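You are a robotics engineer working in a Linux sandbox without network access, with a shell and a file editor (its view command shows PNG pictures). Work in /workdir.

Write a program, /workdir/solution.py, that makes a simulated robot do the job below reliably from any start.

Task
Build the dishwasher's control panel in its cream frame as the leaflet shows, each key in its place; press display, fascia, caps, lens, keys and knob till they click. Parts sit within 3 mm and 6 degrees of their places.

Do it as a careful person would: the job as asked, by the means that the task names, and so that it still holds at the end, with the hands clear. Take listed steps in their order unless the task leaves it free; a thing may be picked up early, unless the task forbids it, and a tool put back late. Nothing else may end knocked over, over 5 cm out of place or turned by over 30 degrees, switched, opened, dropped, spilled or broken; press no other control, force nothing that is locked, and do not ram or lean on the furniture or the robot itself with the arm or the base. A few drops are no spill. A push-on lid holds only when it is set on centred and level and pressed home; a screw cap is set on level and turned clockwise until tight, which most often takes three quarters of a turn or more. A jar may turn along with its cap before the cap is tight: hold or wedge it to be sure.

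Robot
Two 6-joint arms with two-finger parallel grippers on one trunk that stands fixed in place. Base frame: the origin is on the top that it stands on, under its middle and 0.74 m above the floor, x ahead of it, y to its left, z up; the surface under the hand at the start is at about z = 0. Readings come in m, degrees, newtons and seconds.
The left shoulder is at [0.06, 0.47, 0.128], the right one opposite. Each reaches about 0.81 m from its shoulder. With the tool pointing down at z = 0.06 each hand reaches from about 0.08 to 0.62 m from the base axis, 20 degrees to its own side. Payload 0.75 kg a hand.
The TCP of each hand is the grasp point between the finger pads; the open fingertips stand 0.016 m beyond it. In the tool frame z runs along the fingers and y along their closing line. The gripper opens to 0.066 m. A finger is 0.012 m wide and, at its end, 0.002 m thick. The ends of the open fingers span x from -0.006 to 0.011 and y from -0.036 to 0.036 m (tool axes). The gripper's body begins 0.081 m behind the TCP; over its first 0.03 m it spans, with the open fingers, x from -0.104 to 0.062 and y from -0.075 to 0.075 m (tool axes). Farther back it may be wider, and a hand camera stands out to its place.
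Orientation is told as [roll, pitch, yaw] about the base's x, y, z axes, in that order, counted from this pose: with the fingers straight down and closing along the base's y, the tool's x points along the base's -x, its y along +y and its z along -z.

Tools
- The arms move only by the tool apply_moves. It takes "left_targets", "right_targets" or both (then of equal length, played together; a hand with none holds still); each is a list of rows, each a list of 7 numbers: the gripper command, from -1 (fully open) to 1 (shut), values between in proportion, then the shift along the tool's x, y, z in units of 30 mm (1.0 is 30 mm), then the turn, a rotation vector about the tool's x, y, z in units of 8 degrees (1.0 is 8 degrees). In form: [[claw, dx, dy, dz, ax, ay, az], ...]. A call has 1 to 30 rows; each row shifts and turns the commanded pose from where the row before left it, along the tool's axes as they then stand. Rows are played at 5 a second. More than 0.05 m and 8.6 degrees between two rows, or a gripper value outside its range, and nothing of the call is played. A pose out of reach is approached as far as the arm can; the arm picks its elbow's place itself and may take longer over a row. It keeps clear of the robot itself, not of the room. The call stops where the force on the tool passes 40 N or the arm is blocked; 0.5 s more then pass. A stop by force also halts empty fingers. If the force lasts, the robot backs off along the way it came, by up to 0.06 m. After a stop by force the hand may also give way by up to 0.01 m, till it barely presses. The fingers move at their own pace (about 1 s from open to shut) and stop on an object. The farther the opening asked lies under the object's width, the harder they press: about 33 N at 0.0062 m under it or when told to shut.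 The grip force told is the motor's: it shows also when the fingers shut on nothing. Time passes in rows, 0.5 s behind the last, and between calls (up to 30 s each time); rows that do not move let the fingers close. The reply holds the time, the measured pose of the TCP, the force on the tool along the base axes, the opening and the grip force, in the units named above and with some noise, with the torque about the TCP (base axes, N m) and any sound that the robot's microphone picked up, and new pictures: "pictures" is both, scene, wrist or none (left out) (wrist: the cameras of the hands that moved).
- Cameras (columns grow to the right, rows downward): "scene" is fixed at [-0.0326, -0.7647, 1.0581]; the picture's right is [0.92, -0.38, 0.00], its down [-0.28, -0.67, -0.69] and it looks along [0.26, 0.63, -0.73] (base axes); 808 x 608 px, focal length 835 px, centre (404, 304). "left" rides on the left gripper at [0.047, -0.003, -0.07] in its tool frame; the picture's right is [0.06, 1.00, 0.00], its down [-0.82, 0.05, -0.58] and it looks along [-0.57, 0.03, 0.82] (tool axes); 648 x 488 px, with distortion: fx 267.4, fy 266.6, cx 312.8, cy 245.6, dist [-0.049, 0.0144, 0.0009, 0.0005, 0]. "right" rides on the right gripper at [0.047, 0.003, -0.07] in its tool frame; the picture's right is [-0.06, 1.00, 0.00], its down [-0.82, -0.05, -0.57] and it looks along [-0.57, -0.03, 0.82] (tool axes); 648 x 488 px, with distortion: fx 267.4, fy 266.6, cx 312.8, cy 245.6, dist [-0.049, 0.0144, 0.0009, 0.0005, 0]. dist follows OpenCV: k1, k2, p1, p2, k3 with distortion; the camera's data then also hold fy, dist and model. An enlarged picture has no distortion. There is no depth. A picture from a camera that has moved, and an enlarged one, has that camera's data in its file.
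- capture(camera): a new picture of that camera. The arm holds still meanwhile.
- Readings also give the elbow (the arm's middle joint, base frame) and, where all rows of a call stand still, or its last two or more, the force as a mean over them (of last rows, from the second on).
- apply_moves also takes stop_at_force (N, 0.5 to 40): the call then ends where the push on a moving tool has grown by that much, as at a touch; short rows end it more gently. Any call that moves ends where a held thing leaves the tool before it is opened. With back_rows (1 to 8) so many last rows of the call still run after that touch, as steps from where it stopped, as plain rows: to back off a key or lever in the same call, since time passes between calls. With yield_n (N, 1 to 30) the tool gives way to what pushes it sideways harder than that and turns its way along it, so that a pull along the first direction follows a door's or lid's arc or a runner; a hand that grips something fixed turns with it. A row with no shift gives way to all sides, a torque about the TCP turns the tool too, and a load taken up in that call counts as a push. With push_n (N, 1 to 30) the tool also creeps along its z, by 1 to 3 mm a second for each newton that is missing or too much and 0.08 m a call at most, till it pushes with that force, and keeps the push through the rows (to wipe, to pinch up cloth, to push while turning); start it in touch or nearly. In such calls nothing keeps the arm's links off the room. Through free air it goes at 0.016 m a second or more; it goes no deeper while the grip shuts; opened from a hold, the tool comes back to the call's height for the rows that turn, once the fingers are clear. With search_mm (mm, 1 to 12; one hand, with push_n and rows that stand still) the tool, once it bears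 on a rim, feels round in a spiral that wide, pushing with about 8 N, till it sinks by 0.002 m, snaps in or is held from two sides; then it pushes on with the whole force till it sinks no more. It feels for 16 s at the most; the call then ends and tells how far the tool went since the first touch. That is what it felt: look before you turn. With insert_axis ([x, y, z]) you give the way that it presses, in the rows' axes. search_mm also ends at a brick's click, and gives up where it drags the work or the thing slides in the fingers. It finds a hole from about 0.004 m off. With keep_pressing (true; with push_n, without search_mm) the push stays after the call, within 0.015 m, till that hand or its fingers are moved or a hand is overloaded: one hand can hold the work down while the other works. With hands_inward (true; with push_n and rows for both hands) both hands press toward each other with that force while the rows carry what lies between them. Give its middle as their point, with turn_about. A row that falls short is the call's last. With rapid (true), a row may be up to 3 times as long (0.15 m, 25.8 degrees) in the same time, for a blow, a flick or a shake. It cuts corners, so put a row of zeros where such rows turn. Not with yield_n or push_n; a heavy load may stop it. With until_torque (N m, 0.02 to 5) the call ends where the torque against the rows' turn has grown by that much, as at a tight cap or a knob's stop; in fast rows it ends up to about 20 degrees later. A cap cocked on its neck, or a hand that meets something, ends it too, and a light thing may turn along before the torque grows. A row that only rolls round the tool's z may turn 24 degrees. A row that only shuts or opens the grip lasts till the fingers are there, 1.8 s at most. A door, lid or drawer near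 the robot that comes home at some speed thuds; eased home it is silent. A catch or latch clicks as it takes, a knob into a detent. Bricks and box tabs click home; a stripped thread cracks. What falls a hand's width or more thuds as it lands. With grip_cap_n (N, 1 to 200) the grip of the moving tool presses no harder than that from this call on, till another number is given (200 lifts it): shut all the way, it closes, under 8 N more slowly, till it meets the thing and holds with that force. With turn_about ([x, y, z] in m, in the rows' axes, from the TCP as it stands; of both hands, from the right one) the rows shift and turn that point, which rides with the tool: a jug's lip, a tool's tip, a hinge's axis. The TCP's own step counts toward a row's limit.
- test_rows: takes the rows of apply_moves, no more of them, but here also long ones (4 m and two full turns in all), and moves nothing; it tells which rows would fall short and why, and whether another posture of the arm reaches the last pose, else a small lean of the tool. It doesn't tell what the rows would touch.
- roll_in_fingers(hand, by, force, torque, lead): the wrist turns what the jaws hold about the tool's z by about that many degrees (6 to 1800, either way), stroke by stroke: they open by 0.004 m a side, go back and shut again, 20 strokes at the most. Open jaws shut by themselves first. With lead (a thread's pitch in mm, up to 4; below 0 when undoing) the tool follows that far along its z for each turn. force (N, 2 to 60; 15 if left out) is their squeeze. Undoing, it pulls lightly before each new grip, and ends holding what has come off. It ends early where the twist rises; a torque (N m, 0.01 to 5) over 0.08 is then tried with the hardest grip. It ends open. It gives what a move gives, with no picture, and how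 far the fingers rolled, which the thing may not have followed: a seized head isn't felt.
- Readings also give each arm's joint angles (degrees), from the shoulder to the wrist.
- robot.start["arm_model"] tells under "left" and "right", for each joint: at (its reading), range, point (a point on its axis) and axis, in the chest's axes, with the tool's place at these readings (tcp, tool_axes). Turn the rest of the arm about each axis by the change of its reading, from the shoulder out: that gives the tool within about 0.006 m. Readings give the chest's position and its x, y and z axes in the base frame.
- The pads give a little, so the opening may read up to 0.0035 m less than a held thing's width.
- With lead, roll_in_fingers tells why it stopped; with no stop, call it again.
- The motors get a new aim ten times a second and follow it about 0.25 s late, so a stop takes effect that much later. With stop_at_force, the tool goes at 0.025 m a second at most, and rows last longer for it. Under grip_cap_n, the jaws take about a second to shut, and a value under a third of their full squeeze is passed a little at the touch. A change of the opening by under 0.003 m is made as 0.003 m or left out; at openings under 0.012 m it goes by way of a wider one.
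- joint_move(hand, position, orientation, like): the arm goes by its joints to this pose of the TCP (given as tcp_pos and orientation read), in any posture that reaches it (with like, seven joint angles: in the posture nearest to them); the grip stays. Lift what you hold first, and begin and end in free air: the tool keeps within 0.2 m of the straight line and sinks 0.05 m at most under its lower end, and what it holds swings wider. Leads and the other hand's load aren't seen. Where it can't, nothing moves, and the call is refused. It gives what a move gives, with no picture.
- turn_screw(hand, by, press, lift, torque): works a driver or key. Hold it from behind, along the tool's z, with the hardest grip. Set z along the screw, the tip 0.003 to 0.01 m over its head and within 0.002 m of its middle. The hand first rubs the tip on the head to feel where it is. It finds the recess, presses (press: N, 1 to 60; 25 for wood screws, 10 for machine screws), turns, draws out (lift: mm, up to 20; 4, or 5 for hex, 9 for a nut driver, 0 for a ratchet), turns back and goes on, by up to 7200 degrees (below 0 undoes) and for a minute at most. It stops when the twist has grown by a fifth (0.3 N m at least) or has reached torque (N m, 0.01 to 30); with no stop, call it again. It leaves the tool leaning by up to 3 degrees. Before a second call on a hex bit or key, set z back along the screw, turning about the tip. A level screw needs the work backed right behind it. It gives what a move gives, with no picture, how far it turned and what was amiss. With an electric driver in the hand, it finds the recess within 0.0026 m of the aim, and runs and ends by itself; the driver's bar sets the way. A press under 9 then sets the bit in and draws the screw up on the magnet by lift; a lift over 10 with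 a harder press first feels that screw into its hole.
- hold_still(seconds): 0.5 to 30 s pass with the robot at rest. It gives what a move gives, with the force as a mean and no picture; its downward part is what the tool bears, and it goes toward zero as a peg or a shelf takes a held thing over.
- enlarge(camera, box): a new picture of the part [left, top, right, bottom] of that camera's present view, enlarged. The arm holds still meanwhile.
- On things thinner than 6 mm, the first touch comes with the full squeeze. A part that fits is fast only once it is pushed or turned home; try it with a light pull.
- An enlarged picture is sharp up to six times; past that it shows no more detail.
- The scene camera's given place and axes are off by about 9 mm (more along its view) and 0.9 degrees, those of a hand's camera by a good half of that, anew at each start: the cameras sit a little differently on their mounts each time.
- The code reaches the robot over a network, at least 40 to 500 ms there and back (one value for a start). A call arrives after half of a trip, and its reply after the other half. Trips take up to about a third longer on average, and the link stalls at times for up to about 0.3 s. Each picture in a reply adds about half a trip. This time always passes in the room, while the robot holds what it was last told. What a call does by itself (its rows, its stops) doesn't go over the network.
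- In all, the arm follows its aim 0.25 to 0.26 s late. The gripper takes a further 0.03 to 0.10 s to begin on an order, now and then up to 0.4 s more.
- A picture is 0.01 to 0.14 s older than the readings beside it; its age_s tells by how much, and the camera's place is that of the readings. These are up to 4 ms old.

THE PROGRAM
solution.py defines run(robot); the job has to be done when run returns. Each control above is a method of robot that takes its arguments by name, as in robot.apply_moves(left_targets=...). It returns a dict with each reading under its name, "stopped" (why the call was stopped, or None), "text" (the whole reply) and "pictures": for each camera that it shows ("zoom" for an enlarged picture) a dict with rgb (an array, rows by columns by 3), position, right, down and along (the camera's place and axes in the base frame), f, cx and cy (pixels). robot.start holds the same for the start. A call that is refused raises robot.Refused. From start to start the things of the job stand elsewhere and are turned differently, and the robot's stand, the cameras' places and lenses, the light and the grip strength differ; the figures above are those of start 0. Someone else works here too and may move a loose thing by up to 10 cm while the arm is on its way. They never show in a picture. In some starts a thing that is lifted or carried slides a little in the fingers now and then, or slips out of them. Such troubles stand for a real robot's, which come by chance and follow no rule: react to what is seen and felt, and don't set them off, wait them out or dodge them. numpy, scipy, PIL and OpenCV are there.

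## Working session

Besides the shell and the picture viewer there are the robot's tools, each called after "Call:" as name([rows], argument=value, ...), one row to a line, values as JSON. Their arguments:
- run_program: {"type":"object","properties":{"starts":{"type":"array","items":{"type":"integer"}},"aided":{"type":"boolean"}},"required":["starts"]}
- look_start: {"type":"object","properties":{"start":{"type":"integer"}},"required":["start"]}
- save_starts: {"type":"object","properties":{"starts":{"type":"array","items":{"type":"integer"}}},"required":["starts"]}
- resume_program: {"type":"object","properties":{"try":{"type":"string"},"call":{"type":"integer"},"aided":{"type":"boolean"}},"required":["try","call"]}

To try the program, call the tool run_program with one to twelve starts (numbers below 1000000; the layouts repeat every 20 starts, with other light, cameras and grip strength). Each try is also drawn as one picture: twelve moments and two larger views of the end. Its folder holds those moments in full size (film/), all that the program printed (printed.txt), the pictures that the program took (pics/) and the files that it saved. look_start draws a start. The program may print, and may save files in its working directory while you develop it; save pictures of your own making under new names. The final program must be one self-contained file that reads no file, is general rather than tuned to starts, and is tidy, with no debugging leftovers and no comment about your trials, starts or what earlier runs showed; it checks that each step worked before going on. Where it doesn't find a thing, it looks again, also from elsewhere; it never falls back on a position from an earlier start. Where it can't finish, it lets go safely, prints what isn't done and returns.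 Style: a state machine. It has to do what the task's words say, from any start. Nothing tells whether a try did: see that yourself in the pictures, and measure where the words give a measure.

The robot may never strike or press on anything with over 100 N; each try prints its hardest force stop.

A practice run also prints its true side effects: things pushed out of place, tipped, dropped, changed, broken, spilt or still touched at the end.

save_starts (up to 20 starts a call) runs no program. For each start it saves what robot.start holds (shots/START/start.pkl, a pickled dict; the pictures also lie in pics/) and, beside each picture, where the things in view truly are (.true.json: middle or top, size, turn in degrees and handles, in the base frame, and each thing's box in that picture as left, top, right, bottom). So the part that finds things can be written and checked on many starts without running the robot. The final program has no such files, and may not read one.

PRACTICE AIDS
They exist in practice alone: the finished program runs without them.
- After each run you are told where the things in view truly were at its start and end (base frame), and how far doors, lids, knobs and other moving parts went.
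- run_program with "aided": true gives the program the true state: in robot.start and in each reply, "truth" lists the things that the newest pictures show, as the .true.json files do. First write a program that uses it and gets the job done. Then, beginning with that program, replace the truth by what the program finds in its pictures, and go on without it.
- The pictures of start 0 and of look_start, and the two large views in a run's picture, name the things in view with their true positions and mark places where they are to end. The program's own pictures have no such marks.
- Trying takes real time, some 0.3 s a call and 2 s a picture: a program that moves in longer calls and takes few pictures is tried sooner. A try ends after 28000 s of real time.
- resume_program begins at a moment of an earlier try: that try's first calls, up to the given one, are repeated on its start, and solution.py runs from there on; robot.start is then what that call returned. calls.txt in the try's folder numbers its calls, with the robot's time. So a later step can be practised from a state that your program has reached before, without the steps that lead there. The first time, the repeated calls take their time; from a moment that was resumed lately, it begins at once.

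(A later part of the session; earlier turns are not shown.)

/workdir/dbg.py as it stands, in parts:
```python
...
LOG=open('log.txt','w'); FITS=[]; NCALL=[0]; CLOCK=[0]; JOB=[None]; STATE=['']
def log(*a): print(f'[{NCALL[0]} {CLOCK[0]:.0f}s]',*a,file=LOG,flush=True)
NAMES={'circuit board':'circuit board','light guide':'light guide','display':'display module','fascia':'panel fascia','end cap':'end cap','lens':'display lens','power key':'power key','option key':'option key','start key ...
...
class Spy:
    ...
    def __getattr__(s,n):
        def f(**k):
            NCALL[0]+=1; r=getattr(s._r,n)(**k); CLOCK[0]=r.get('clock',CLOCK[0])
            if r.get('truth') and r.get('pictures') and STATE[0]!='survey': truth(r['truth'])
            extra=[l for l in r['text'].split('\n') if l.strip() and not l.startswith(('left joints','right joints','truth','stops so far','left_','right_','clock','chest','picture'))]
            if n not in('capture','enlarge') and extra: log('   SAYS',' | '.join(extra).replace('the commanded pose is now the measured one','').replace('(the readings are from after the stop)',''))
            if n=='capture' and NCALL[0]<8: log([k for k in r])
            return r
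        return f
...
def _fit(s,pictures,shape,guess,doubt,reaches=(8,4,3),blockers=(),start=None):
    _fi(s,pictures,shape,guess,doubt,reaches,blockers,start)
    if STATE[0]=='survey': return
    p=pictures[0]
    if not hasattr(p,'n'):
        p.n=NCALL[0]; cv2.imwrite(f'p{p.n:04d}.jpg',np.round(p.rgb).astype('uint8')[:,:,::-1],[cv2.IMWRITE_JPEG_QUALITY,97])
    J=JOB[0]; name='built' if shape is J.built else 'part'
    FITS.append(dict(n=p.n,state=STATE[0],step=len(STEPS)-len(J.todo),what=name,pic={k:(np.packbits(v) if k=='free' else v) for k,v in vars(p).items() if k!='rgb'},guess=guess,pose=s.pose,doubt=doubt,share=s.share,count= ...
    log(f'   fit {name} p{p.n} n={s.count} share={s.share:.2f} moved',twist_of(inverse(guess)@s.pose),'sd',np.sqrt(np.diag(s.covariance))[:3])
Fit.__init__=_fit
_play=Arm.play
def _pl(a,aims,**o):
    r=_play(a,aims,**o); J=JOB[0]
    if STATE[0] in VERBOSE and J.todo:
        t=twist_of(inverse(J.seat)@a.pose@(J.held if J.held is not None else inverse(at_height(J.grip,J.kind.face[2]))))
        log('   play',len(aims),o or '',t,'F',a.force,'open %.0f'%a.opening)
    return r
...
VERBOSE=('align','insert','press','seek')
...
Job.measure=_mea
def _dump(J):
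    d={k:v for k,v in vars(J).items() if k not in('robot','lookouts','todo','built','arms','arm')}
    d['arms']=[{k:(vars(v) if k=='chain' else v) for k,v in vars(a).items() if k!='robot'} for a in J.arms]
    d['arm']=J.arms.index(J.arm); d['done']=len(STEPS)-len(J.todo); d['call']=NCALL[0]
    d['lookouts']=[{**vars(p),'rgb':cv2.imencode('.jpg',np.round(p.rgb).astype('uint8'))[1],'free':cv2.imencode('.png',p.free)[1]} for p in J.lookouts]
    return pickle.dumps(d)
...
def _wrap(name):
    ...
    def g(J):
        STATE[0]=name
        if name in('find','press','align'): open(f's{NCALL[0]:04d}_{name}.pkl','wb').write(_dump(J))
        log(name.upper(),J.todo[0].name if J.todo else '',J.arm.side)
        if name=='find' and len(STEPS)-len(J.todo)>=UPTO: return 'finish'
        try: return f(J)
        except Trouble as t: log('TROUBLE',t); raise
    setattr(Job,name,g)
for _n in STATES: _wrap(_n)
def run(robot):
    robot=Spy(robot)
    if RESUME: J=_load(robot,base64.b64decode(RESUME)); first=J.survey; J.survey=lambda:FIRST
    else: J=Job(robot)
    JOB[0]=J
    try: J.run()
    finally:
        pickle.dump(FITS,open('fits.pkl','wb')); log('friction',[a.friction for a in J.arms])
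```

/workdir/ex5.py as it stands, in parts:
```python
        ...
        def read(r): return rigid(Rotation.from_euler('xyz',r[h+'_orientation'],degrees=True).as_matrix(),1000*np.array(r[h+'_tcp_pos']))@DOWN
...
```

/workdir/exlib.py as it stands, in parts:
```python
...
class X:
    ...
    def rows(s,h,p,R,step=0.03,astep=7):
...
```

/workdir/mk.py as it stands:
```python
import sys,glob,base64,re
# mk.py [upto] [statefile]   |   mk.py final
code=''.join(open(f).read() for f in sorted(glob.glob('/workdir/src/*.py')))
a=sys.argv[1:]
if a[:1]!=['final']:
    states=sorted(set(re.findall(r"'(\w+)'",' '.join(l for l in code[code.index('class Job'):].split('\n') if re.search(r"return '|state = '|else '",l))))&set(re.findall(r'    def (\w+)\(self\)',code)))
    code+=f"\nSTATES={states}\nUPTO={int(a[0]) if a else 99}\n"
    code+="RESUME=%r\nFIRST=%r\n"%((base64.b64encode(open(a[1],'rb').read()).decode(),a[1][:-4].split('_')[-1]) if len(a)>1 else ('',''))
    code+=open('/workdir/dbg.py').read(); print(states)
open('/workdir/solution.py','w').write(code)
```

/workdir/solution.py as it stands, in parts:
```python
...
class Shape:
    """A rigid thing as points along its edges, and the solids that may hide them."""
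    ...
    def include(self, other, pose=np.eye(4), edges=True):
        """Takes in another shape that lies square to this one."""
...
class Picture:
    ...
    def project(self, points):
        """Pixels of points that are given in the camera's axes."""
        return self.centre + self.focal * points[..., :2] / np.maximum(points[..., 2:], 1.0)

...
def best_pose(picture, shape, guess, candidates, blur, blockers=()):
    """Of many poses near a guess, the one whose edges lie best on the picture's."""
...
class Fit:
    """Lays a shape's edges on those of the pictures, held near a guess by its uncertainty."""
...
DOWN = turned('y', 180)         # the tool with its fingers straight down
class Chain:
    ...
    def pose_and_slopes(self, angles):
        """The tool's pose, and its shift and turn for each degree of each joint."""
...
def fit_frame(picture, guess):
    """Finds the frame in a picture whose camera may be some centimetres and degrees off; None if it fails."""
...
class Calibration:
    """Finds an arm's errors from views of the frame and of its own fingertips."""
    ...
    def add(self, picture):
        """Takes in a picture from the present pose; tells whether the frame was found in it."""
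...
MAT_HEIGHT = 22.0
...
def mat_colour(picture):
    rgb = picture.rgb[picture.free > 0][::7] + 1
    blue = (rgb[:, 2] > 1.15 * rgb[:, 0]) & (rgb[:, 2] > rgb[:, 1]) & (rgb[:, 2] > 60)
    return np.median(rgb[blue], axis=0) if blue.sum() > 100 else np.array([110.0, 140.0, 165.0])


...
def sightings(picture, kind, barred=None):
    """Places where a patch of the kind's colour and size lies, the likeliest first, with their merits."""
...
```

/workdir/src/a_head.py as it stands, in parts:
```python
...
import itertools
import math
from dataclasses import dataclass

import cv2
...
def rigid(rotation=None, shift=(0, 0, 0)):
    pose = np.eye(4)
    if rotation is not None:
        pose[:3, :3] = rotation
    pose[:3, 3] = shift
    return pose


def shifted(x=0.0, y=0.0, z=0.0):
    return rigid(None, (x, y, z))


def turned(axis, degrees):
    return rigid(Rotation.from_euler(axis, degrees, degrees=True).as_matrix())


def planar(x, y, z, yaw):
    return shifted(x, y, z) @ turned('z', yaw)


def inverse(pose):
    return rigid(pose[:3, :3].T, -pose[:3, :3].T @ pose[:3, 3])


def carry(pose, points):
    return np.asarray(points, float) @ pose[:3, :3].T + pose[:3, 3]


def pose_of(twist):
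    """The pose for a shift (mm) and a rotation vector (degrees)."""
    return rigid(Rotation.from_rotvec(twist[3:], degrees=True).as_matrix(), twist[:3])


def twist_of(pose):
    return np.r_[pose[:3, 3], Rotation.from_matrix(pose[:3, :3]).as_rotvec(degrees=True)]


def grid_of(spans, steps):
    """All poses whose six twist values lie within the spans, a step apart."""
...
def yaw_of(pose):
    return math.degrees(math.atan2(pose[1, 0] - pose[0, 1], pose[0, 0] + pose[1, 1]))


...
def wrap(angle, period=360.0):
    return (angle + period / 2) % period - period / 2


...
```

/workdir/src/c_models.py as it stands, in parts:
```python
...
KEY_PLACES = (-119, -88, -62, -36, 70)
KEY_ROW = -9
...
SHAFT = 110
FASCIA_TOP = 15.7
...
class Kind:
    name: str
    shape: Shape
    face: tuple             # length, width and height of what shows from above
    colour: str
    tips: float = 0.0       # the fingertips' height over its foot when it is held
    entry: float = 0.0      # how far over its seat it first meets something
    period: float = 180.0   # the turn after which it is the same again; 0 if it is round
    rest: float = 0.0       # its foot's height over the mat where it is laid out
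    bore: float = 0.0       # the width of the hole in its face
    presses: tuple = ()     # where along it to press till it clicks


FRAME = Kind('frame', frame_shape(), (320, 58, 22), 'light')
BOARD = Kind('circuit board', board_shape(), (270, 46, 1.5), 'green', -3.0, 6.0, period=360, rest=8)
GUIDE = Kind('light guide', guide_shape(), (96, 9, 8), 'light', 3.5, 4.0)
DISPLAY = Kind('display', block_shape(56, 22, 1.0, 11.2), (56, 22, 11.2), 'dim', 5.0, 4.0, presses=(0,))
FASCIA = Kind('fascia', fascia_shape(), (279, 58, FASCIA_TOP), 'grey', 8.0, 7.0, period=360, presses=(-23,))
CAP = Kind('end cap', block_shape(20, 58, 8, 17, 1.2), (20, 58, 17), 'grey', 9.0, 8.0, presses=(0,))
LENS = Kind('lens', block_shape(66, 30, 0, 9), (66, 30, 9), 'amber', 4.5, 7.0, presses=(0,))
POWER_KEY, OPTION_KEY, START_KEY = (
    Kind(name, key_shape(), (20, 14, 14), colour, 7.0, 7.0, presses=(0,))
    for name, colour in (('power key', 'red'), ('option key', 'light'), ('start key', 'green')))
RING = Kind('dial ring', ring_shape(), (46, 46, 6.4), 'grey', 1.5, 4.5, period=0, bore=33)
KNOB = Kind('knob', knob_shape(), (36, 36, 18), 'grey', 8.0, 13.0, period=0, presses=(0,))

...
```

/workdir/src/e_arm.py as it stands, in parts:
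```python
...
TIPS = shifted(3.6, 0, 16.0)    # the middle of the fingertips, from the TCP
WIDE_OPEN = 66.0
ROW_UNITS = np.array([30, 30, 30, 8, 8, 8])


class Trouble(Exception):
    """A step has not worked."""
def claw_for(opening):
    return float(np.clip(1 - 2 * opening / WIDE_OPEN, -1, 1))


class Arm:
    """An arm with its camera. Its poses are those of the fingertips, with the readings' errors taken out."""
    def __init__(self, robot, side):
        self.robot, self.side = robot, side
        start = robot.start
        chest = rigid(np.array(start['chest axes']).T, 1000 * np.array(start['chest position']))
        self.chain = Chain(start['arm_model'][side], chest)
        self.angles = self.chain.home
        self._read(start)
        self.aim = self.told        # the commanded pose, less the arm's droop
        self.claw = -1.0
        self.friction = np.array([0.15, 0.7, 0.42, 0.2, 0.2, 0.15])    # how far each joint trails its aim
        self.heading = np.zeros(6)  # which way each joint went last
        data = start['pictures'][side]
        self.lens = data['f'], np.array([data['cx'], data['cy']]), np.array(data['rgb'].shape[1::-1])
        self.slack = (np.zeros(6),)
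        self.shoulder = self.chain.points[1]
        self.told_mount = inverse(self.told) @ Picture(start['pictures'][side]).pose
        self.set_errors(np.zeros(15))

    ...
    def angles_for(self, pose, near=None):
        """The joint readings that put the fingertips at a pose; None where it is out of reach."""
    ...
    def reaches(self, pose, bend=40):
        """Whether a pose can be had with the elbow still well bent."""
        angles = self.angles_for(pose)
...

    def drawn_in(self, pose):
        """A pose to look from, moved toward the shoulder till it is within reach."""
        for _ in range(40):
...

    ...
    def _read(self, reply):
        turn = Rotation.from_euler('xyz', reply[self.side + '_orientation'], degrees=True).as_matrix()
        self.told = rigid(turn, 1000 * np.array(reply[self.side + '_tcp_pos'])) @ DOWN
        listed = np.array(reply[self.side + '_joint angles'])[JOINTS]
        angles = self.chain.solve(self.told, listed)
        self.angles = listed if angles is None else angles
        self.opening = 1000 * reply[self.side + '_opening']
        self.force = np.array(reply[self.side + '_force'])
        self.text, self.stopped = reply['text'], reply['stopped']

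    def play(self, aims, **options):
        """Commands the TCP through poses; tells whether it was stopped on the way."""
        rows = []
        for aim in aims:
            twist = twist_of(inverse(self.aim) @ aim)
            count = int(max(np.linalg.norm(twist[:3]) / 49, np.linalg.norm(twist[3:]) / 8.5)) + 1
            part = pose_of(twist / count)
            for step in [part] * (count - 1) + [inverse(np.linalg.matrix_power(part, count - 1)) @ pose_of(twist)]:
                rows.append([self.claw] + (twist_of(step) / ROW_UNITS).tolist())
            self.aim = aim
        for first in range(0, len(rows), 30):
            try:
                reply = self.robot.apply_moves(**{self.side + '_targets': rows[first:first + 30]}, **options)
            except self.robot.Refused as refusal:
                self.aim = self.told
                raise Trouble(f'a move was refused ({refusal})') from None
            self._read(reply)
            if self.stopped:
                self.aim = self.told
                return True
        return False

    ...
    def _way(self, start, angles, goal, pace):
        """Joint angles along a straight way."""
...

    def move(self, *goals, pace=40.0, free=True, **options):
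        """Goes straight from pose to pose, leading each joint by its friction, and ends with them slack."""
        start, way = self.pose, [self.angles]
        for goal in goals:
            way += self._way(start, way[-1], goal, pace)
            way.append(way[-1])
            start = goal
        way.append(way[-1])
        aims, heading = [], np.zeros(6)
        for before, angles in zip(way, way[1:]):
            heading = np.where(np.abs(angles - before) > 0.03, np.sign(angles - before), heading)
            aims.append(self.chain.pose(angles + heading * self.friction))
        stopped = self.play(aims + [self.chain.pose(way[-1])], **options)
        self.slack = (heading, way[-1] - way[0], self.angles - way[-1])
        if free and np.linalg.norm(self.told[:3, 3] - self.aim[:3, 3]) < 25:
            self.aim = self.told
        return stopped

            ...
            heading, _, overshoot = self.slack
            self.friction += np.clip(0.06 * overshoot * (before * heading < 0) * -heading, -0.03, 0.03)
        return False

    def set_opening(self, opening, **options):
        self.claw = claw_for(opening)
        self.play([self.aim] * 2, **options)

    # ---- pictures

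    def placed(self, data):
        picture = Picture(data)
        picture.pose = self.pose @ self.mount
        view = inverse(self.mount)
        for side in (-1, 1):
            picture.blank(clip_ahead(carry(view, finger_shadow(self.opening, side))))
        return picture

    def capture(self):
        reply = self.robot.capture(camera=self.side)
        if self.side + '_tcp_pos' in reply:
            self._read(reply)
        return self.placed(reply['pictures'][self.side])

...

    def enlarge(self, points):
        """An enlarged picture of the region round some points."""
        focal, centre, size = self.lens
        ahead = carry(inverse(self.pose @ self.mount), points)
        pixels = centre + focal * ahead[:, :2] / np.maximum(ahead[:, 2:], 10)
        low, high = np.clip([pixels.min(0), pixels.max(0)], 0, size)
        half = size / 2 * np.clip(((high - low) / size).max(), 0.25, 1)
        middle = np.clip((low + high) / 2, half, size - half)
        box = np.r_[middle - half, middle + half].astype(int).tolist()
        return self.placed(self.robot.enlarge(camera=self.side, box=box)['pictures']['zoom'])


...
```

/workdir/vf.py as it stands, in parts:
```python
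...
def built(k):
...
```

View /workdir/v/a.png

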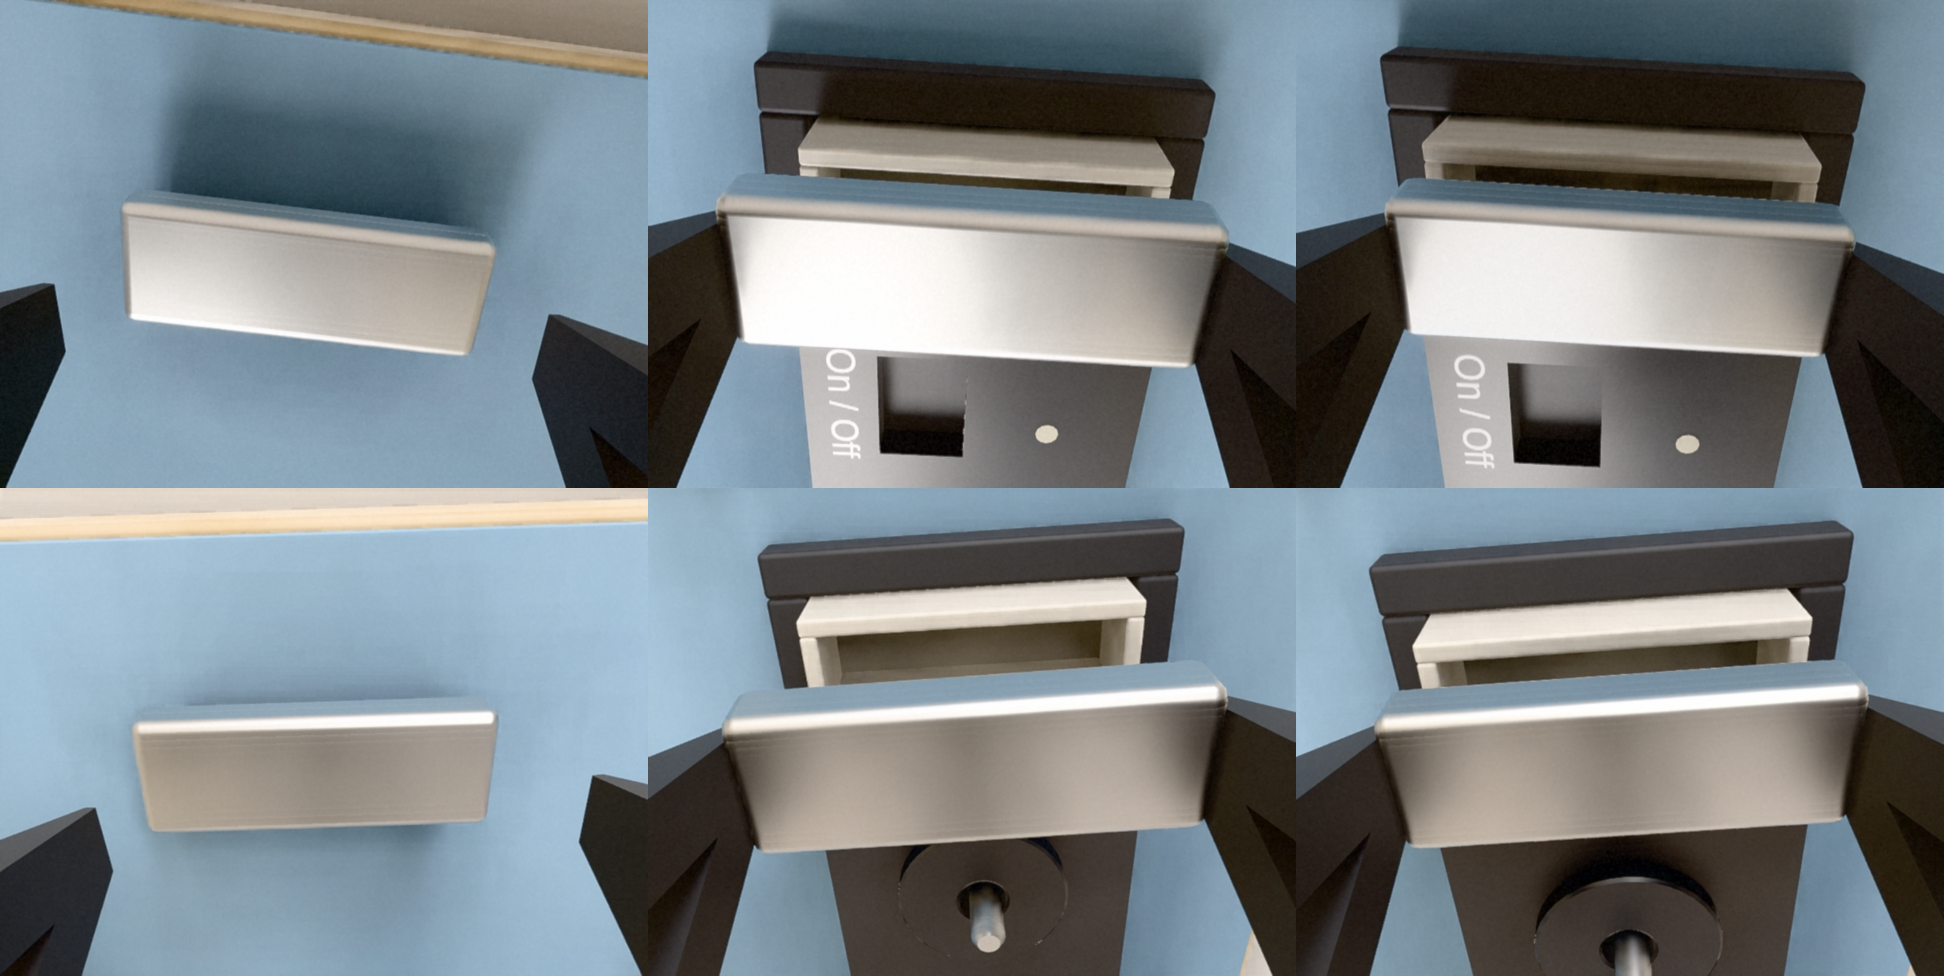

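```bash
cd /workdir && python3 - <<'E'
p='src/e_arm.py'; s=open(p).read()
s=s.replace("ROW_UNITS = np.array([30, 30, 30, 8, 8, 8])\n","ROW_UNITS = np.array([30, 30, 30, 8, 8, 8])\nSTIFFNESS = np.array([80, 270, 250, 55, 90, 30])    # of the joints, in N m a radian\n")
s=s.replace("np.array([0.15, 0.7, 0.42, 0.2, 0.2, 0.15])","np.array([0.08, 0.62, 0.3, 0.08, 0.06, 0.05])")
s=s.replace("""        self.heading = np.zeros(6)  # which way each joint went last
""","""        self.heading = np.zeros(6)  # which way each joint went last
        self.clicked = False
""")
s=s.replace("        self.slack = (np.zeros(6),)\n","")
s=s.replace("""        self.text, self.stopped = reply['text'], reply['stopped']
""","""        self.stopped = reply['stopped']
""")
s=s.replace("""    def play(self, aims, **options):
        \"\"\"Commands the TCP through poses; tells whether it was stopped on the way.\"\"\"
""","""    def _call(self, control, **arguments):
        try:
            reply = getattr(self.robot, control)(**arguments)
        except self.robot.Refused as refusal:
            self.aim = self.told
            raise Trouble(f'a call was refused ({refusal})') from None
        self.clicked |= bool(re.search('heard:.*(snap|click)', reply['text']))
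        return reply

    def play(self, aims):
        \"\"\"Commands the TCP through poses; tells whether it was stopped on the way.\"\"\"
""")
a=s.index("            try:\n                reply = self.robot.apply_moves"); b=s.index("            if self.stopped:")
s=s[:a]+"            self._read(self._call('apply_moves', **{self.side + '_targets': rows[first:first + 30]}))\n"+s[b:]
a=s.index("    def move(self, *goals"); b=s.index("    # ---- pictures")
s=s[:a]+'''    def _led(self, way):
        """Aims that lead each joint along a way by its friction, and leave them slack at the end."""
        aims, self.heading = [], np.zeros(6)
        for before, angles in zip(way, way[1:] + way[-1:]):
            self.heading = np.where(np.abs(angles - before) > 0.03, np.sign(angles - before), self.heading)
            aims.append(angles + self.heading * self.friction)
        return aims + way[-1:]

    def _bend(self, angles):
        """How far each joint's aim must lie beyond it for the fingertips to push down with a newton."""
        pose, slopes = self.chain.pose_and_slopes(angles)
        rise = slopes[2] + np.cross(np.radians(slopes[3:].T), (pose @ TIPS - pose)[:3, 3])[:, 2]
        return -np.degrees(np.degrees(rise) / 1000 / STIFFNESS)

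    def move(self, *goals, pace=40.0, touching=False):
        """Goes straight from pose to pose. In free air, it then notes how far the arm droops."""
        start, way = self.pose, [self.angles]
        for goal in goals:
            way += self._way(start, way[-1], goal, pace)
            way.append(way[-1])
            start = goal
        if self.play([self.chain.pose(angles) for angles in self._led(way)]):
            raise Trouble(self.stopped.split(';')[0])
        if not touching and np.linalg.norm(self.told[:3, 3] - self.aim[:3, 3]) < 25:
            self.aim = self.told

    def settle(self, goal, across=0.6, turn=0.3, height=1.5, tries=6):
        """Repeats a small move in free air till the readings are close; learns the friction meanwhile."""
        borne, angles = self.force[2], self.angles_for(goal)
        for _ in range(tries):
            miss = twist_of(inverse(rigid(None, goal[:3, 3])) @ self.pose @ inverse(rigid(goal[:3, :3])))
            close = np.hypot(*miss[:2]) < across and abs(miss[2]) < height and abs(miss[5]) < turn
            if close or self.force[2] > borne + 8:
                break
            before = self.heading
            self.move(goal)
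            overshoot = (self.angles - angles) * self.heading * (before * self.heading < 0)
            self.friction = np.maximum(self.friction - np.clip(0.05 * overshoot, -0.02, 0.02), 0)

    def push(self, pose, forces):
        """Bears straight down at a pose with one force after the other; tells whether it was stopped."""
        angles = self.angles_for(pose, self.angles)
        if angles is None:
            raise Trouble(f'the {self.side} hand cannot reach the place to press')
        return self.play([self.chain.pose(angles + force * self._bend(angles)) for force in forces])

    def rub(self, pose, radius, force):
        """Bears down lightly and circles round a pose, wider and then narrower again."""
        turns = np.linspace(0, 1, 25)[1:]
        circle = radius * np.minimum(2.5 * turns, 1) * np.minimum(6 - 6 * turns, 1) * np.exp(6j * np.pi * turns)
        way = [self.angles_for(shifted(c.real, c.imag) @ pose, self.angles) for c in circle]
        way = [self.angles] + [angles for angles in way if angles is not None]
        if self.play([self.chain.pose(angles + force * self._bend(self.angles)) for angles in self._led(way)]):
            raise Trouble(self.stopped.split(';')[0])

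    def grip(self, opening):
        """Stops pushing on anything, and sets the fingers."""
        self.play([self.told] * (np.abs(self.told - self.aim).max() > 0.5))
        self.claw = claw_for(opening)
        self.play([self.aim] * 2)

'''+s[b:]
a=s.index("    def capture(self):"); b=s.index("    def enlarge(self")
s=s[:a]+'''    def capture(self):
        return self.placed(self._call('capture', camera=self.side)['pictures'][self.side])

'''+s[b:]
s=s.replace("self.robot.enlarge(camera=self.side, box=box)","self._call('enlarge', camera=self.side, box=box)")
open(p,'w').write(s)

p='src/a_head.py'; s=open(p).read(); s=s.replace("import math\n","import math\nimport re\n"); open(p,'w').write(s)

p='src/c_models.py'; s=open(p).read()
s=s.replace("    presses: tuple = ()     # where along it to press till it clicks","    press: tuple = None     # where on its face to press till it clicks, and a first force for that")
s=s.replace("'dim', 5.0, 4.0, presses=(0,))","'dim', 5.5, 4.0, press=(0, 0, 16))")
s=s.replace("8.0, 7.0, period=360, presses=(-23,))","8.0, 6.0, period=360, press=(-25, 4, 24))")
s=s.replace("'grey', 9.0, 8.0, presses=(0,))","'grey', 9.5, 7.0, press=(0, 0, 16))")
s=s.replace("'amber', 4.5, 7.0, presses=(0,))","'amber', 4.5, 7.0, press=(0, 0, 16))")
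s=s.replace("colour, 7.0, 7.0, presses=(0,))","colour, 8.0, 7.0, press=(0, 0, 10))")
s=s.replace("8.0, 13.0, period=0, presses=(0,))","8.0, 11.0, period=0, press=(0, 0, 14))")
open(p,'w').write(s)
E
cat > src/h_job.py <<'E'


# ---------------------------------------------------------------- the job


@dataclass(frozen=True, eq=False)
class Step:
    name: str
    kind: Kind
    seat: np.ndarray    # in the frame's axes


FASCIA_SEAT = 16.5
FACE = FASCIA_SEAT + FASCIA_TOP     # the height of the panel's face
STEPS = [Step('circuit board', BOARD, shifted(0, 0, 8)),
         Step('light guide', GUIDE, shifted(-75, 13, 9.5)),
         Step('display', DISPLAY, shifted(18, 2, 9.5)),
         Step('fascia', FASCIA, shifted(0, 0, FASCIA_SEAT)),
         Step('left end cap', CAP, shifted(-150, 0, 15)),
         Step('right end cap', CAP, shifted(150, 0, 15)),
         Step('lens', LENS, shifted(18, 2, 25))]
STEPS += [Step(f'{label} key', kind, shifted(x, KEY_ROW, 25)) for label, kind, x in zip(
    ('On/Off', 'Half', 'Dry', 'Delay', 'Start'), [POWER_KEY] + [OPTION_KEY] * 3 + [START_KEY], KEY_PLACES)]
STEPS += [Step('dial ring', RING, shifted(SHAFT, 0, FACE)),
          Step('knob', KNOB, shifted(SHAFT, 0, FACE + 5))]

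TRAVEL = MAT_HEIGHT + 72    # the height at which empty fingertips clear everything
PATIENCE = 8                # how often one step may go wrong
FRAME_DOUBT = np.diag(np.square([2, 2, 1.5, 0.5, 0.5, 0.5]))


def hand(x, y, z, heading, lean=0.0):
    """Fingertips that point down, leaning toward the heading; the camera is behind them."""
    return planar(x, y, z, heading) @ turned('y', -lean) @ DOWN


def at_height(pose, height):
    return shifted(z=height - pose[2, 3]) @ pose


def levelled(pose):
    return planar(*pose[:3, 3], yaw_of(pose))


def corners_of(kind, pose, margin):
    length, width, height = kind.face
    signs = np.array(list(itertools.product((-1, 1), (-1, 1), (0, 1))))
    return carry(pose, signs * (length / 2 + margin, width / 2 + margin, height))


class Job:
    """The state machine: each state is a method that returns the name of the next."""

    def __init__(self, robot):
        self.robot = robot
        self.arms = [Arm(robot, 'left'), Arm(robot, 'right')]
        self.arm = self.arms[0]
        self.todo = list(STEPS)
        self.site = None        # where the frame was first seen, with y away from the robot
        self.frame = None       # its pose, as last seen by the working arm
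        self.frame_doubt = FRAME_DOUBT
        self.built = Shape().include(FRAME.shape)
        self.lookouts = []
        self.lying = None       # the pose of the part on the mat
        self.grip = None        # how it is to be held
        self.held = None        # its pose in the fingers
        self.held_doubt = None
        self.troubles = 0

    def run(self):
        state = 'survey'
        while state != 'end':
            try:
                state = getattr(self, state)()
            except Trouble as trouble:
                print(f'{self.todo[0].name if self.todo else "parking"}: {trouble}')
                self.troubles += 1
                if state == 'finish':
                    state = 'end'
                else:
                    state = 'recover' if self.frame is not None and self.troubles <= PATIENCE else 'finish'
        print('Not done: ' + ', '.join(step.name for step in self.todo) if self.todo else 'The panel is built.')

    @property
    def kind(self):
        return self.todo[0].kind

    @property
    def seat(self):
        return self.frame @ self.todo[0].seat

    # ---- getting about

    def side_of(self, arm):
        """-1 or 1: at which end of the frame an arm stands."""
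        return np.sign(carry(inverse(self.site), arm.shoulder)[0])

    def park(self, arm):
        x, y, _ = arm.shoulder
        self.travel(arm, hand(x + 240, y, 200, 0))

    def use(self, arm):
        if arm is not self.arm:
            self.park(self.arm)
            self.arm = arm
            self.frame_doubt = FRAME_DOUBT

    @staticmethod
    def travel(arm, goal):
        """Takes an empty hand to a pose by a way that clears everything."""
        ends = [arm.pose, goal]
        arm.move(*[arm.drawn_in(at_height(pose, TRAVEL)) for pose in ends if pose[2, 3] < TRAVEL - 3], goal)

    # ---- the survey

    def survey(self):
        self.site = self.find_frame()
        self.park(self.arms[1])
        pins = sum(self.calibrate(arm) for arm in self.arms[::-1])
        self.frame = self.site @ turned('z', 0 if pins >= 0 else 180)
        return 'find'

    def find_frame(self):
        for x, y in (None, None), (280, 100), (280, -100), (400, 100), (400, -100), (200, 250), (200, -250):
            for arm in self.arms:
                if x is None:
                    picture = arm.placed(self.robot.start['pictures'][arm.side])
                elif y * arm.shoulder[1] > 0:
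                    self.use(arm)
                    self.travel(arm, arm.drawn_in(hand(x, y, 220, 0)))
                    picture = arm.capture()
                else:
                    continue
                for _, guess in sightings(picture, FRAME)[:2]:
                    fit = fit_frame(picture, guess)
                    if fit and fit.count > 400:
                        return planar(*fit.pose[:2, 3], MAT_HEIGHT, wrap(yaw_of(fit.pose) + 90, 180) - 90)
        raise Trouble('the frame is nowhere to be seen')

    def calibrate(self, arm):
        self.use(arm)
        calibration, side = Calibration(arm, self.site), self.side_of(arm)
        inward = 90 + 90 * side
        overviews = [(60, 20, 140, 90, -8), (20, 40, 170, 90, -8), (100, 50, 150, 90, -12)]
        details = [(150, 10, 60, 90, -10), (90, 0, 90, inward, 0), (10, 0, 70, inward, 10),
                   (60, 0, 100, 90 - 80 * side, -10), (30, 20, 55, 90, 0), (110, 20, 120, 90, 0), (80, 0, 70, inward, 5)]
        for views, enough in (overviews, 1), (details, 6):
            for along, across, height, heading, lean in views:
                if len(calibration.views) < enough:
                    self.travel(arm, arm.drawn_in(self.site @ hand(side * along, across, height, heading, lean)))
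                    calibration.add(arm.capture())
        if len(calibration.views) < 4 or calibration.tips is None:
            raise Trouble(f'the {arm.side} camera cannot make out the frame and the fingers')
        self.look_round(arm)
        return calibration.pins

    def look_round(self, arm, places=((280, 20), (280, 150))):
        self.use(arm)
        arm.claw = -1.0
        for along, across in places:
            self.travel(arm, arm.drawn_in(self.site @ hand(self.side_of(arm) * along, across, 180, 90)))
            self.lookouts.append(arm.capture())

    def in_frame(self, points):
        return (np.abs(carry(inverse(self.frame), points)[..., :2]) < (178, 36)).all(-1)

    # ---- fetching a part

    def find(self):
        if not self.todo:
            return 'finish'
        seen = [pair for picture in self.lookouts for pair in sightings(picture, self.kind, self.in_frame)]
        best = max([merit for merit, _ in seen], default=0)
        if best < 0.6:
            raise Trouble('the part is not in sight')
        good = [pose for merit, pose in seen if merit > best - 0.12]
        self.lying = self.facing_like_seat(min(good, key=lambda pose: np.linalg.norm((pose - self.seat)[:2, 3])))
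        return 'approach'

    def search(self):
        self.lookouts = []
        for arm in sorted(self.arms, key=lambda arm: arm is not self.arm):
            self.look_round(arm, ((60, 20), (60, 150), (280, 150), (280, 20)))
        return 'find'

    def facing_like_seat(self, pose):
        turn = wrap(yaw_of(pose) - yaw_of(self.seat), 180) if self.kind.period else 0
        return planar(*pose[:3, 3], yaw_of(self.seat) + turn)

    def grips(self, arm):
        """Ways to hold the part, in its axes, the most natural first."""
        inward = 180 * (carry(inverse(self.frame), arm.shoulder)[0] > 0)
        return [hand(0, 0, self.kind.tips + 5 * math.sin(math.radians(abs(lean))), heading, lean)
                for heading, lean in ((inward, 0), (inward, 10), (inward, 20), (inward + 180, 0))]

    def choose_grip(self, *places):
        for rank in range(4):
            for arm in sorted(self.arms, key=lambda arm: np.linalg.norm(arm.shoulder - places[0][:3, 3])):
                grip = self.grips(arm)[rank]
                if all(arm.reaches(shifted(z=lift) @ place @ grip) for place in places for lift in (0, 45)):
                    return arm, grip
        return None, None

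    def approach(self):
        kind = self.kind
        arm, self.grip = self.choose_grip(self.lying, self.seat)
        self.relay = arm is None
        if self.relay:
            arm, self.grip = self.choose_grip(self.lying, self.middle_place())
        if arm is None:
            raise Trouble('the part is out of reach')
        self.use(arm)
        arm.claw = claw_for(kind.face[1] + 16)
        self.travel(arm, shifted(z=kind.face[2] - kind.tips + 22) @ self.lying @ self.grip)
        picture = arm.enlarge(corners_of(kind, self.lying, 15))
        span = 0 if not kind.period else 88 if kind.face[0] < 30 else 12
        search = self.lying @ grid_of((8, 8, 0, 0, 0, span), (0.8, 0.8, 1, 1, 1, max(span / 22, 1)))
        rough = best_pose(picture, kind.shape, self.lying, search, picture.focal / 250)
        fit = Fit([picture], kind.shape, rough, (3, 3, 1.5, 0.4, 0.4, 3), picture.reaches(2.5))
        if fit.share < 0.65:
            raise Trouble('the part is not where it was seen')
        askew = abs(wrap(yaw_of(fit.pose) - yaw_of(self.lying))) > 25
        self.lying = self.facing_like_seat(fit.pose) if askew else fit.pose
        self.eye = picture.pose[:3, 3]
        return 'approach' if askew else 'grasp'

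    def middle_place(self):
        middle = carry(inverse(self.site), np.mean([arm.shoulder for arm in self.arms], axis=0))
        return self.facing_like_seat(self.site @ shifted(middle[0], 68, 0))

    def grasp(self):
        arm, kind = self.arm, self.kind
        arm.settle(shifted(z=kind.face[2] - kind.tips + 6) @ levelled(self.lying) @ self.grip, 2.0, 1.0, 3.0)
        if kind.face[0] < 100:
            self.feel_mat()
        goal = levelled(self.lying) @ self.grip
        arm.move(goal, pace=8)
        arm.settle(goal, across=1.8, turn=1.0, height=0.8, tries=4)
        arm.grip(0)
        if not self.holds():
            raise Trouble('the fingers did not get hold of it')
        twist = twist_of(self.grip @ inverse(arm.pose) @ self.lying)
        self.held = inverse(self.grip) @ pose_of(twist * (1, 0, 1, 1, 1, 0))
        self.held_doubt = np.diag(np.square([0.8, 0.3, 0.4, 0.6, 0.5, 0.5]))
        self.forget(corners_of(kind, self.lying, 5))
        return 'hand_over' if self.relay else 'bring'

    def feel_mat(self):
        """Touches the mat on both sides of the part, which tells its height better than the camera does."""
        arm, grip = self.arm, at_height(self.grip, self.grip[2, 3] - self.kind.tips)
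        arm.move(levelled(self.lying) @ shifted(z=-1) @ grip, pace=7, touching=True)
        arm.push(levelled(self.lying) @ shifted(z=-1) @ grip, (3, 5, 5))
        rise = (inverse(self.lying) @ arm.pose @ inverse(grip))[2, 3] + 0.3
        if rise > 4.5:
            raise Trouble('something is in the way of the fingers')
        ray = self.eye - carry(self.lying, (0, 0, self.kind.face[2]))
        self.lying = shifted(*ray * rise / ray[2]) @ self.lying

    def holds(self):
        return -4.5 < self.arm.opening - self.kind.face[1] < 2.5

    def forget(self, corners):
        """Paints a part that has been taken away out of the lookouts."""
        for picture in self.lookouts:
            ahead = carry(inverse(picture.pose), np.vstack([corners, corners + (0, 0, 40 * (self.kind is BOARD))]))
            if ahead[:, 2].min() > 20:
                outline = cv2.convexHull(picture.project(ahead).astype(np.int32))
                cv2.fillConvexPoly(picture.rgb, outline, mat_colour(picture).tolist())

    # ---- carrying it

    def clear_height(self, start, goal):
        """How high the part's foot must be carried between two places."""
        tops = np.vstack([self.built.rows[:, :3]] + [(x, y, top) for x, y, _, _, top in self.built.drums])
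        tops = carry(self.frame, tops)
        height = MAT_HEIGHT + 20
        for share in np.linspace(0, 1, 40):
            local = carry(inverse(rigid(goal[:3, :3], start[:3, 3] + share * (goal - start)[:3, 3])), tops)
            near = (np.abs(local[:, :2]) < np.array(self.kind.face[:2]) / 2 + (20, 25)).all(1)
            height = tops[near, 2].max(initial=height)
        return height + 8 - min(self.kind.tips, 0)

    def carry_to(self, place):
        start = levelled(self.arm.pose @ self.held)
        height = self.clear_height(start, place)
        self.arm.move(*[at_height(pose, height) @ inverse(self.held) for pose in (start, place)], pace=30)
        self.check_hold()

    def check_hold(self):
        if not self.holds():
            raise Trouble('it slipped out of the fingers')

    def hand_over(self):
        place = self.middle_place()
        self.carry_to(place)
        self.arm.move(shifted(z=-2.5) @ place @ inverse(self.held), pace=8, touching=True)
        self.lying = at_height(levelled(self.arm.pose @ self.held), MAT_HEIGHT)
        self.let_go()
        return 'approach'

    def let_go(self):
        arm = self.arm
        arm.grip(self.kind.face[1] + 5)
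        self.held = None
        arm.move(shifted(z=self.kind.face[2] - self.kind.tips + 12) @ arm.pose, pace=12)

    def bring(self):
        if self.relay:
            return 'hand_over'
        if self.kind in (BOARD, FASCIA):
            self.carry_to(self.seat @ shifted(y=55))
            self.measure()
        self.carry_to(self.seat)
        return 'align'

    def see_frame(self, picture, blockers):
        doubt = self.frame_doubt + np.diag(np.square([0.5, 0.5, 0.5, 0.15, 0.15, 0.15]))
        fit = Fit([picture], self.built, self.frame, doubt, picture.reaches(2.5), blockers)
        if fit.share > 0.6:
            self.frame, self.frame_doubt = fit.pose, fit.covariance

    def measure(self):
        """Sees anew where the part sits in the fingers and where the frame is."""
        arm, kind = self.arm, self.kind
        wide = arm.capture()
        guess = arm.pose @ self.held
        close = wide if kind.face[0] > 90 else arm.enlarge(corners_of(kind, guess, 8))
        part = Fit([close], kind.shape, guess, self.held_doubt, close.reaches(1.5))
        if part.share < 0.8 or part.strain > 4:
            search = guess @ grid_of((6, 0, 6, 0, 9, 0), (0.6, 1, 0.6, 1, 1.5, 1))
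            rough = best_pose(close, kind.shape, guess, search, close.focal / 250)
            slid = Fit([close], kind.shape, guess, (2.5, 0.4, 3, 1, 3, 0.7), close.reaches(1.5), start=rough)
            part = slid if slid.share > part.share + (0.1 if part.strain < 4 else -0.05) else part
        self.held = inverse(arm.pose) @ part.pose
        self.held_doubt = part.covariance + np.diag(np.square([0.3, 0.1, 0.2, 0.2, 0.2, 0.2]))
        self.see_frame(wide, [(kind.shape, part.pose)])

    def over_seat(self, height):
        return self.seat @ shifted(z=height) @ inverse(self.held)

    def align(self):
        arm, kind = self.arm, self.kind
        self.measure()
        arm.move(self.over_seat(kind.entry + 4), pace=10)
        self.measure()
        arm.settle(self.over_seat(kind.entry + 2.5), 0.6, math.degrees(0.8 / kind.face[0]) + 0.03, 1.2, tries=8)
        self.check_hold()
        return 'insert'

    def is_in(self):
        height = (inverse(self.seat) @ self.arm.pose @ self.held)[2, 3]
        lowest = max(self.kind.entry - self.kind.tips, 1.3) if self.kind.press else 0
        return self.arm.clicked or height < (self.kind.entry + lowest) / 2

    def insert(self):
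        arm = self.arm
        arm.clicked = False
        arm.move(self.over_seat(0), pace=3, touching=True)
        for radius in 2.5, 4.5:
            if not self.is_in():
                arm.rub(self.over_seat(self.kind.entry - 1), radius, 5)
        self.check_hold()
        if not self.is_in():
            raise Trouble('it did not go in')
        self.let_go()
        return 'check'

    def press(self):
        arm, kind = self.arm, self.kind
        along, across, first = kind.press
        spot = self.seat @ shifted(along, across, kind.face[2]) @ at_height(self.grip, 0)
        arm.claw = 1.0
        arm.move(shifted(z=10) @ spot)
        arm.settle(shifted(z=6) @ spot, across=1.8, turn=2, height=3)
        arm.move(spot, pace=5, touching=True)
        borne = 0
        for force in range(first, 50, 6):
            if arm.push(spot, list(np.linspace(borne, force, 5)[1:]) + [force]) or arm.clicked:
                break
            borne = force
        arm.move(spot, shifted(z=20) @ spot, pace=20)
        if not arm.clicked:
            raise Trouble('it did not click')
        return 'check'

    def check(self):
        arm, step = self.arm, self.todo[0]
        kind = step.kind
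        arm.claw = -1.0
        arm.move(self.seat @ shifted(z=kind.face[2] + 30) @ at_height(self.grip, 0))
        picture = arm.capture()
        self.see_frame(picture, [(kind.shape, self.seat)])
        part = Fit([picture], kind.shape, self.seat, (0.5, 0.5, 3, 1, 1.5, 0.5), picture.reaches(3), [(self.built, self.frame)])
        if kind.press and not arm.clicked:
            return 'press'
        self.built.include(kind.shape, step.seat)
        self.todo.pop(0)
        self.troubles = 0
        return 'find'

    def recover(self):
        arm = self.arm
        if self.held is not None and self.holds():
            return 'bring'
        self.held = None
        arm.grip(max(arm.opening + 5, self.kind.face[1] + 5))
        return 'search'

    def finish(self):
        if self.held is not None:
            self.let_go()
        self.park(self.arm)
        return 'end'


def run(robot):
    Job(robot).run()
E
python3 - <<'E'
p='/workdir/dbg.py'; s=open(p).read()
s=s.replace("p.n=NCALL[0]; cv2.imwrite","p.n=p.call; cv2.imwrite")
s=s.replace("_play=Arm.play\n","_placed=Arm.placed\ndef _plc(a,d):\n    p=_placed(a,d); p.call=NCALL[0]; return p\nArm.placed=_plc\n_play=Arm.play\n")
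s=s.replace("def _pl(a,aims,**o):\n    r=_play(a,aims,**o); J=JOB[0]\n    if STATE[0] in VERBOSE and J.todo:","def _pl(a,aims):\n    r=_play(a,aims); J=JOB[0]; o=''\n    if STATE[0] in VERBOSE and J.todo and len(aims):")
s=s.replace("'sd',np.sqrt(np.diag(s.covariance))[:3])","'strain %.1f'%s.strain)")
s=s.replace("\n            if n=='capture' and NCALL[0]<8: log([k for k in r])","")
s=s.replace("""    if c:
""","""    if STATE[0]=='search':
        for _,p,t in c:
            if np.linalg.norm(p[:2])>3 or STATE[0]: log('   LOST',p,t['size'],t['foot_top_z'],t['yaw'],t['tilt'])
    elif c:
""")
s=s.replace("def _dump(J):","""_fm=Job.feel_mat
def _fma(J):
    z=J.lying[2,3]; _fm(J); log('   MAT seen %.1f felt %.1f'%(z-22,J.lying[2,3]-22),J.arm.force)
Job.feel_mat=_fma
def _dump(J):""")
s=s.replace("if name in('find','press','align'):","if name in('find','press','align','recover'):")
s=s.replace("try: J.run()","global print\n    _p=print; print=lambda *a:(log('PRINT',*a),_p(*[str(x)[:70] for x in a]))\n    try: J.run()")
s=s.replace("    global print\n    _p=print;","    global print\n    import builtins; _p=builtins.print;").replace("print(f'[{NCALL[0]} {CLOCK[0]:.0f}s]',*a,file=LOG,flush=True)","__import__('builtins').print(f'[{NCALL[0]} {CLOCK[0]:.0f}s]',*a,file=LOG,flush=True)")
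s=s.replace("        except Trouble as t: log('TROUBLE',t); raise\n","        except Trouble as t: raise\n")
open(p,'w').write(s)
E
sed -i 's/^PATIENCE = 8 /PATIENCE = 4 /' src/h_job.py; python3 mk.py 14 && python3 -c "import solution" && python3 -m pyflakes solution.py 2>/dev/null | head
```

```text
['align', 'approach', 'bring', 'check', 'find', 'finish', 'grasp', 'hand_over', 'insert', 'press', 'recover', 'search', 'survey']
```

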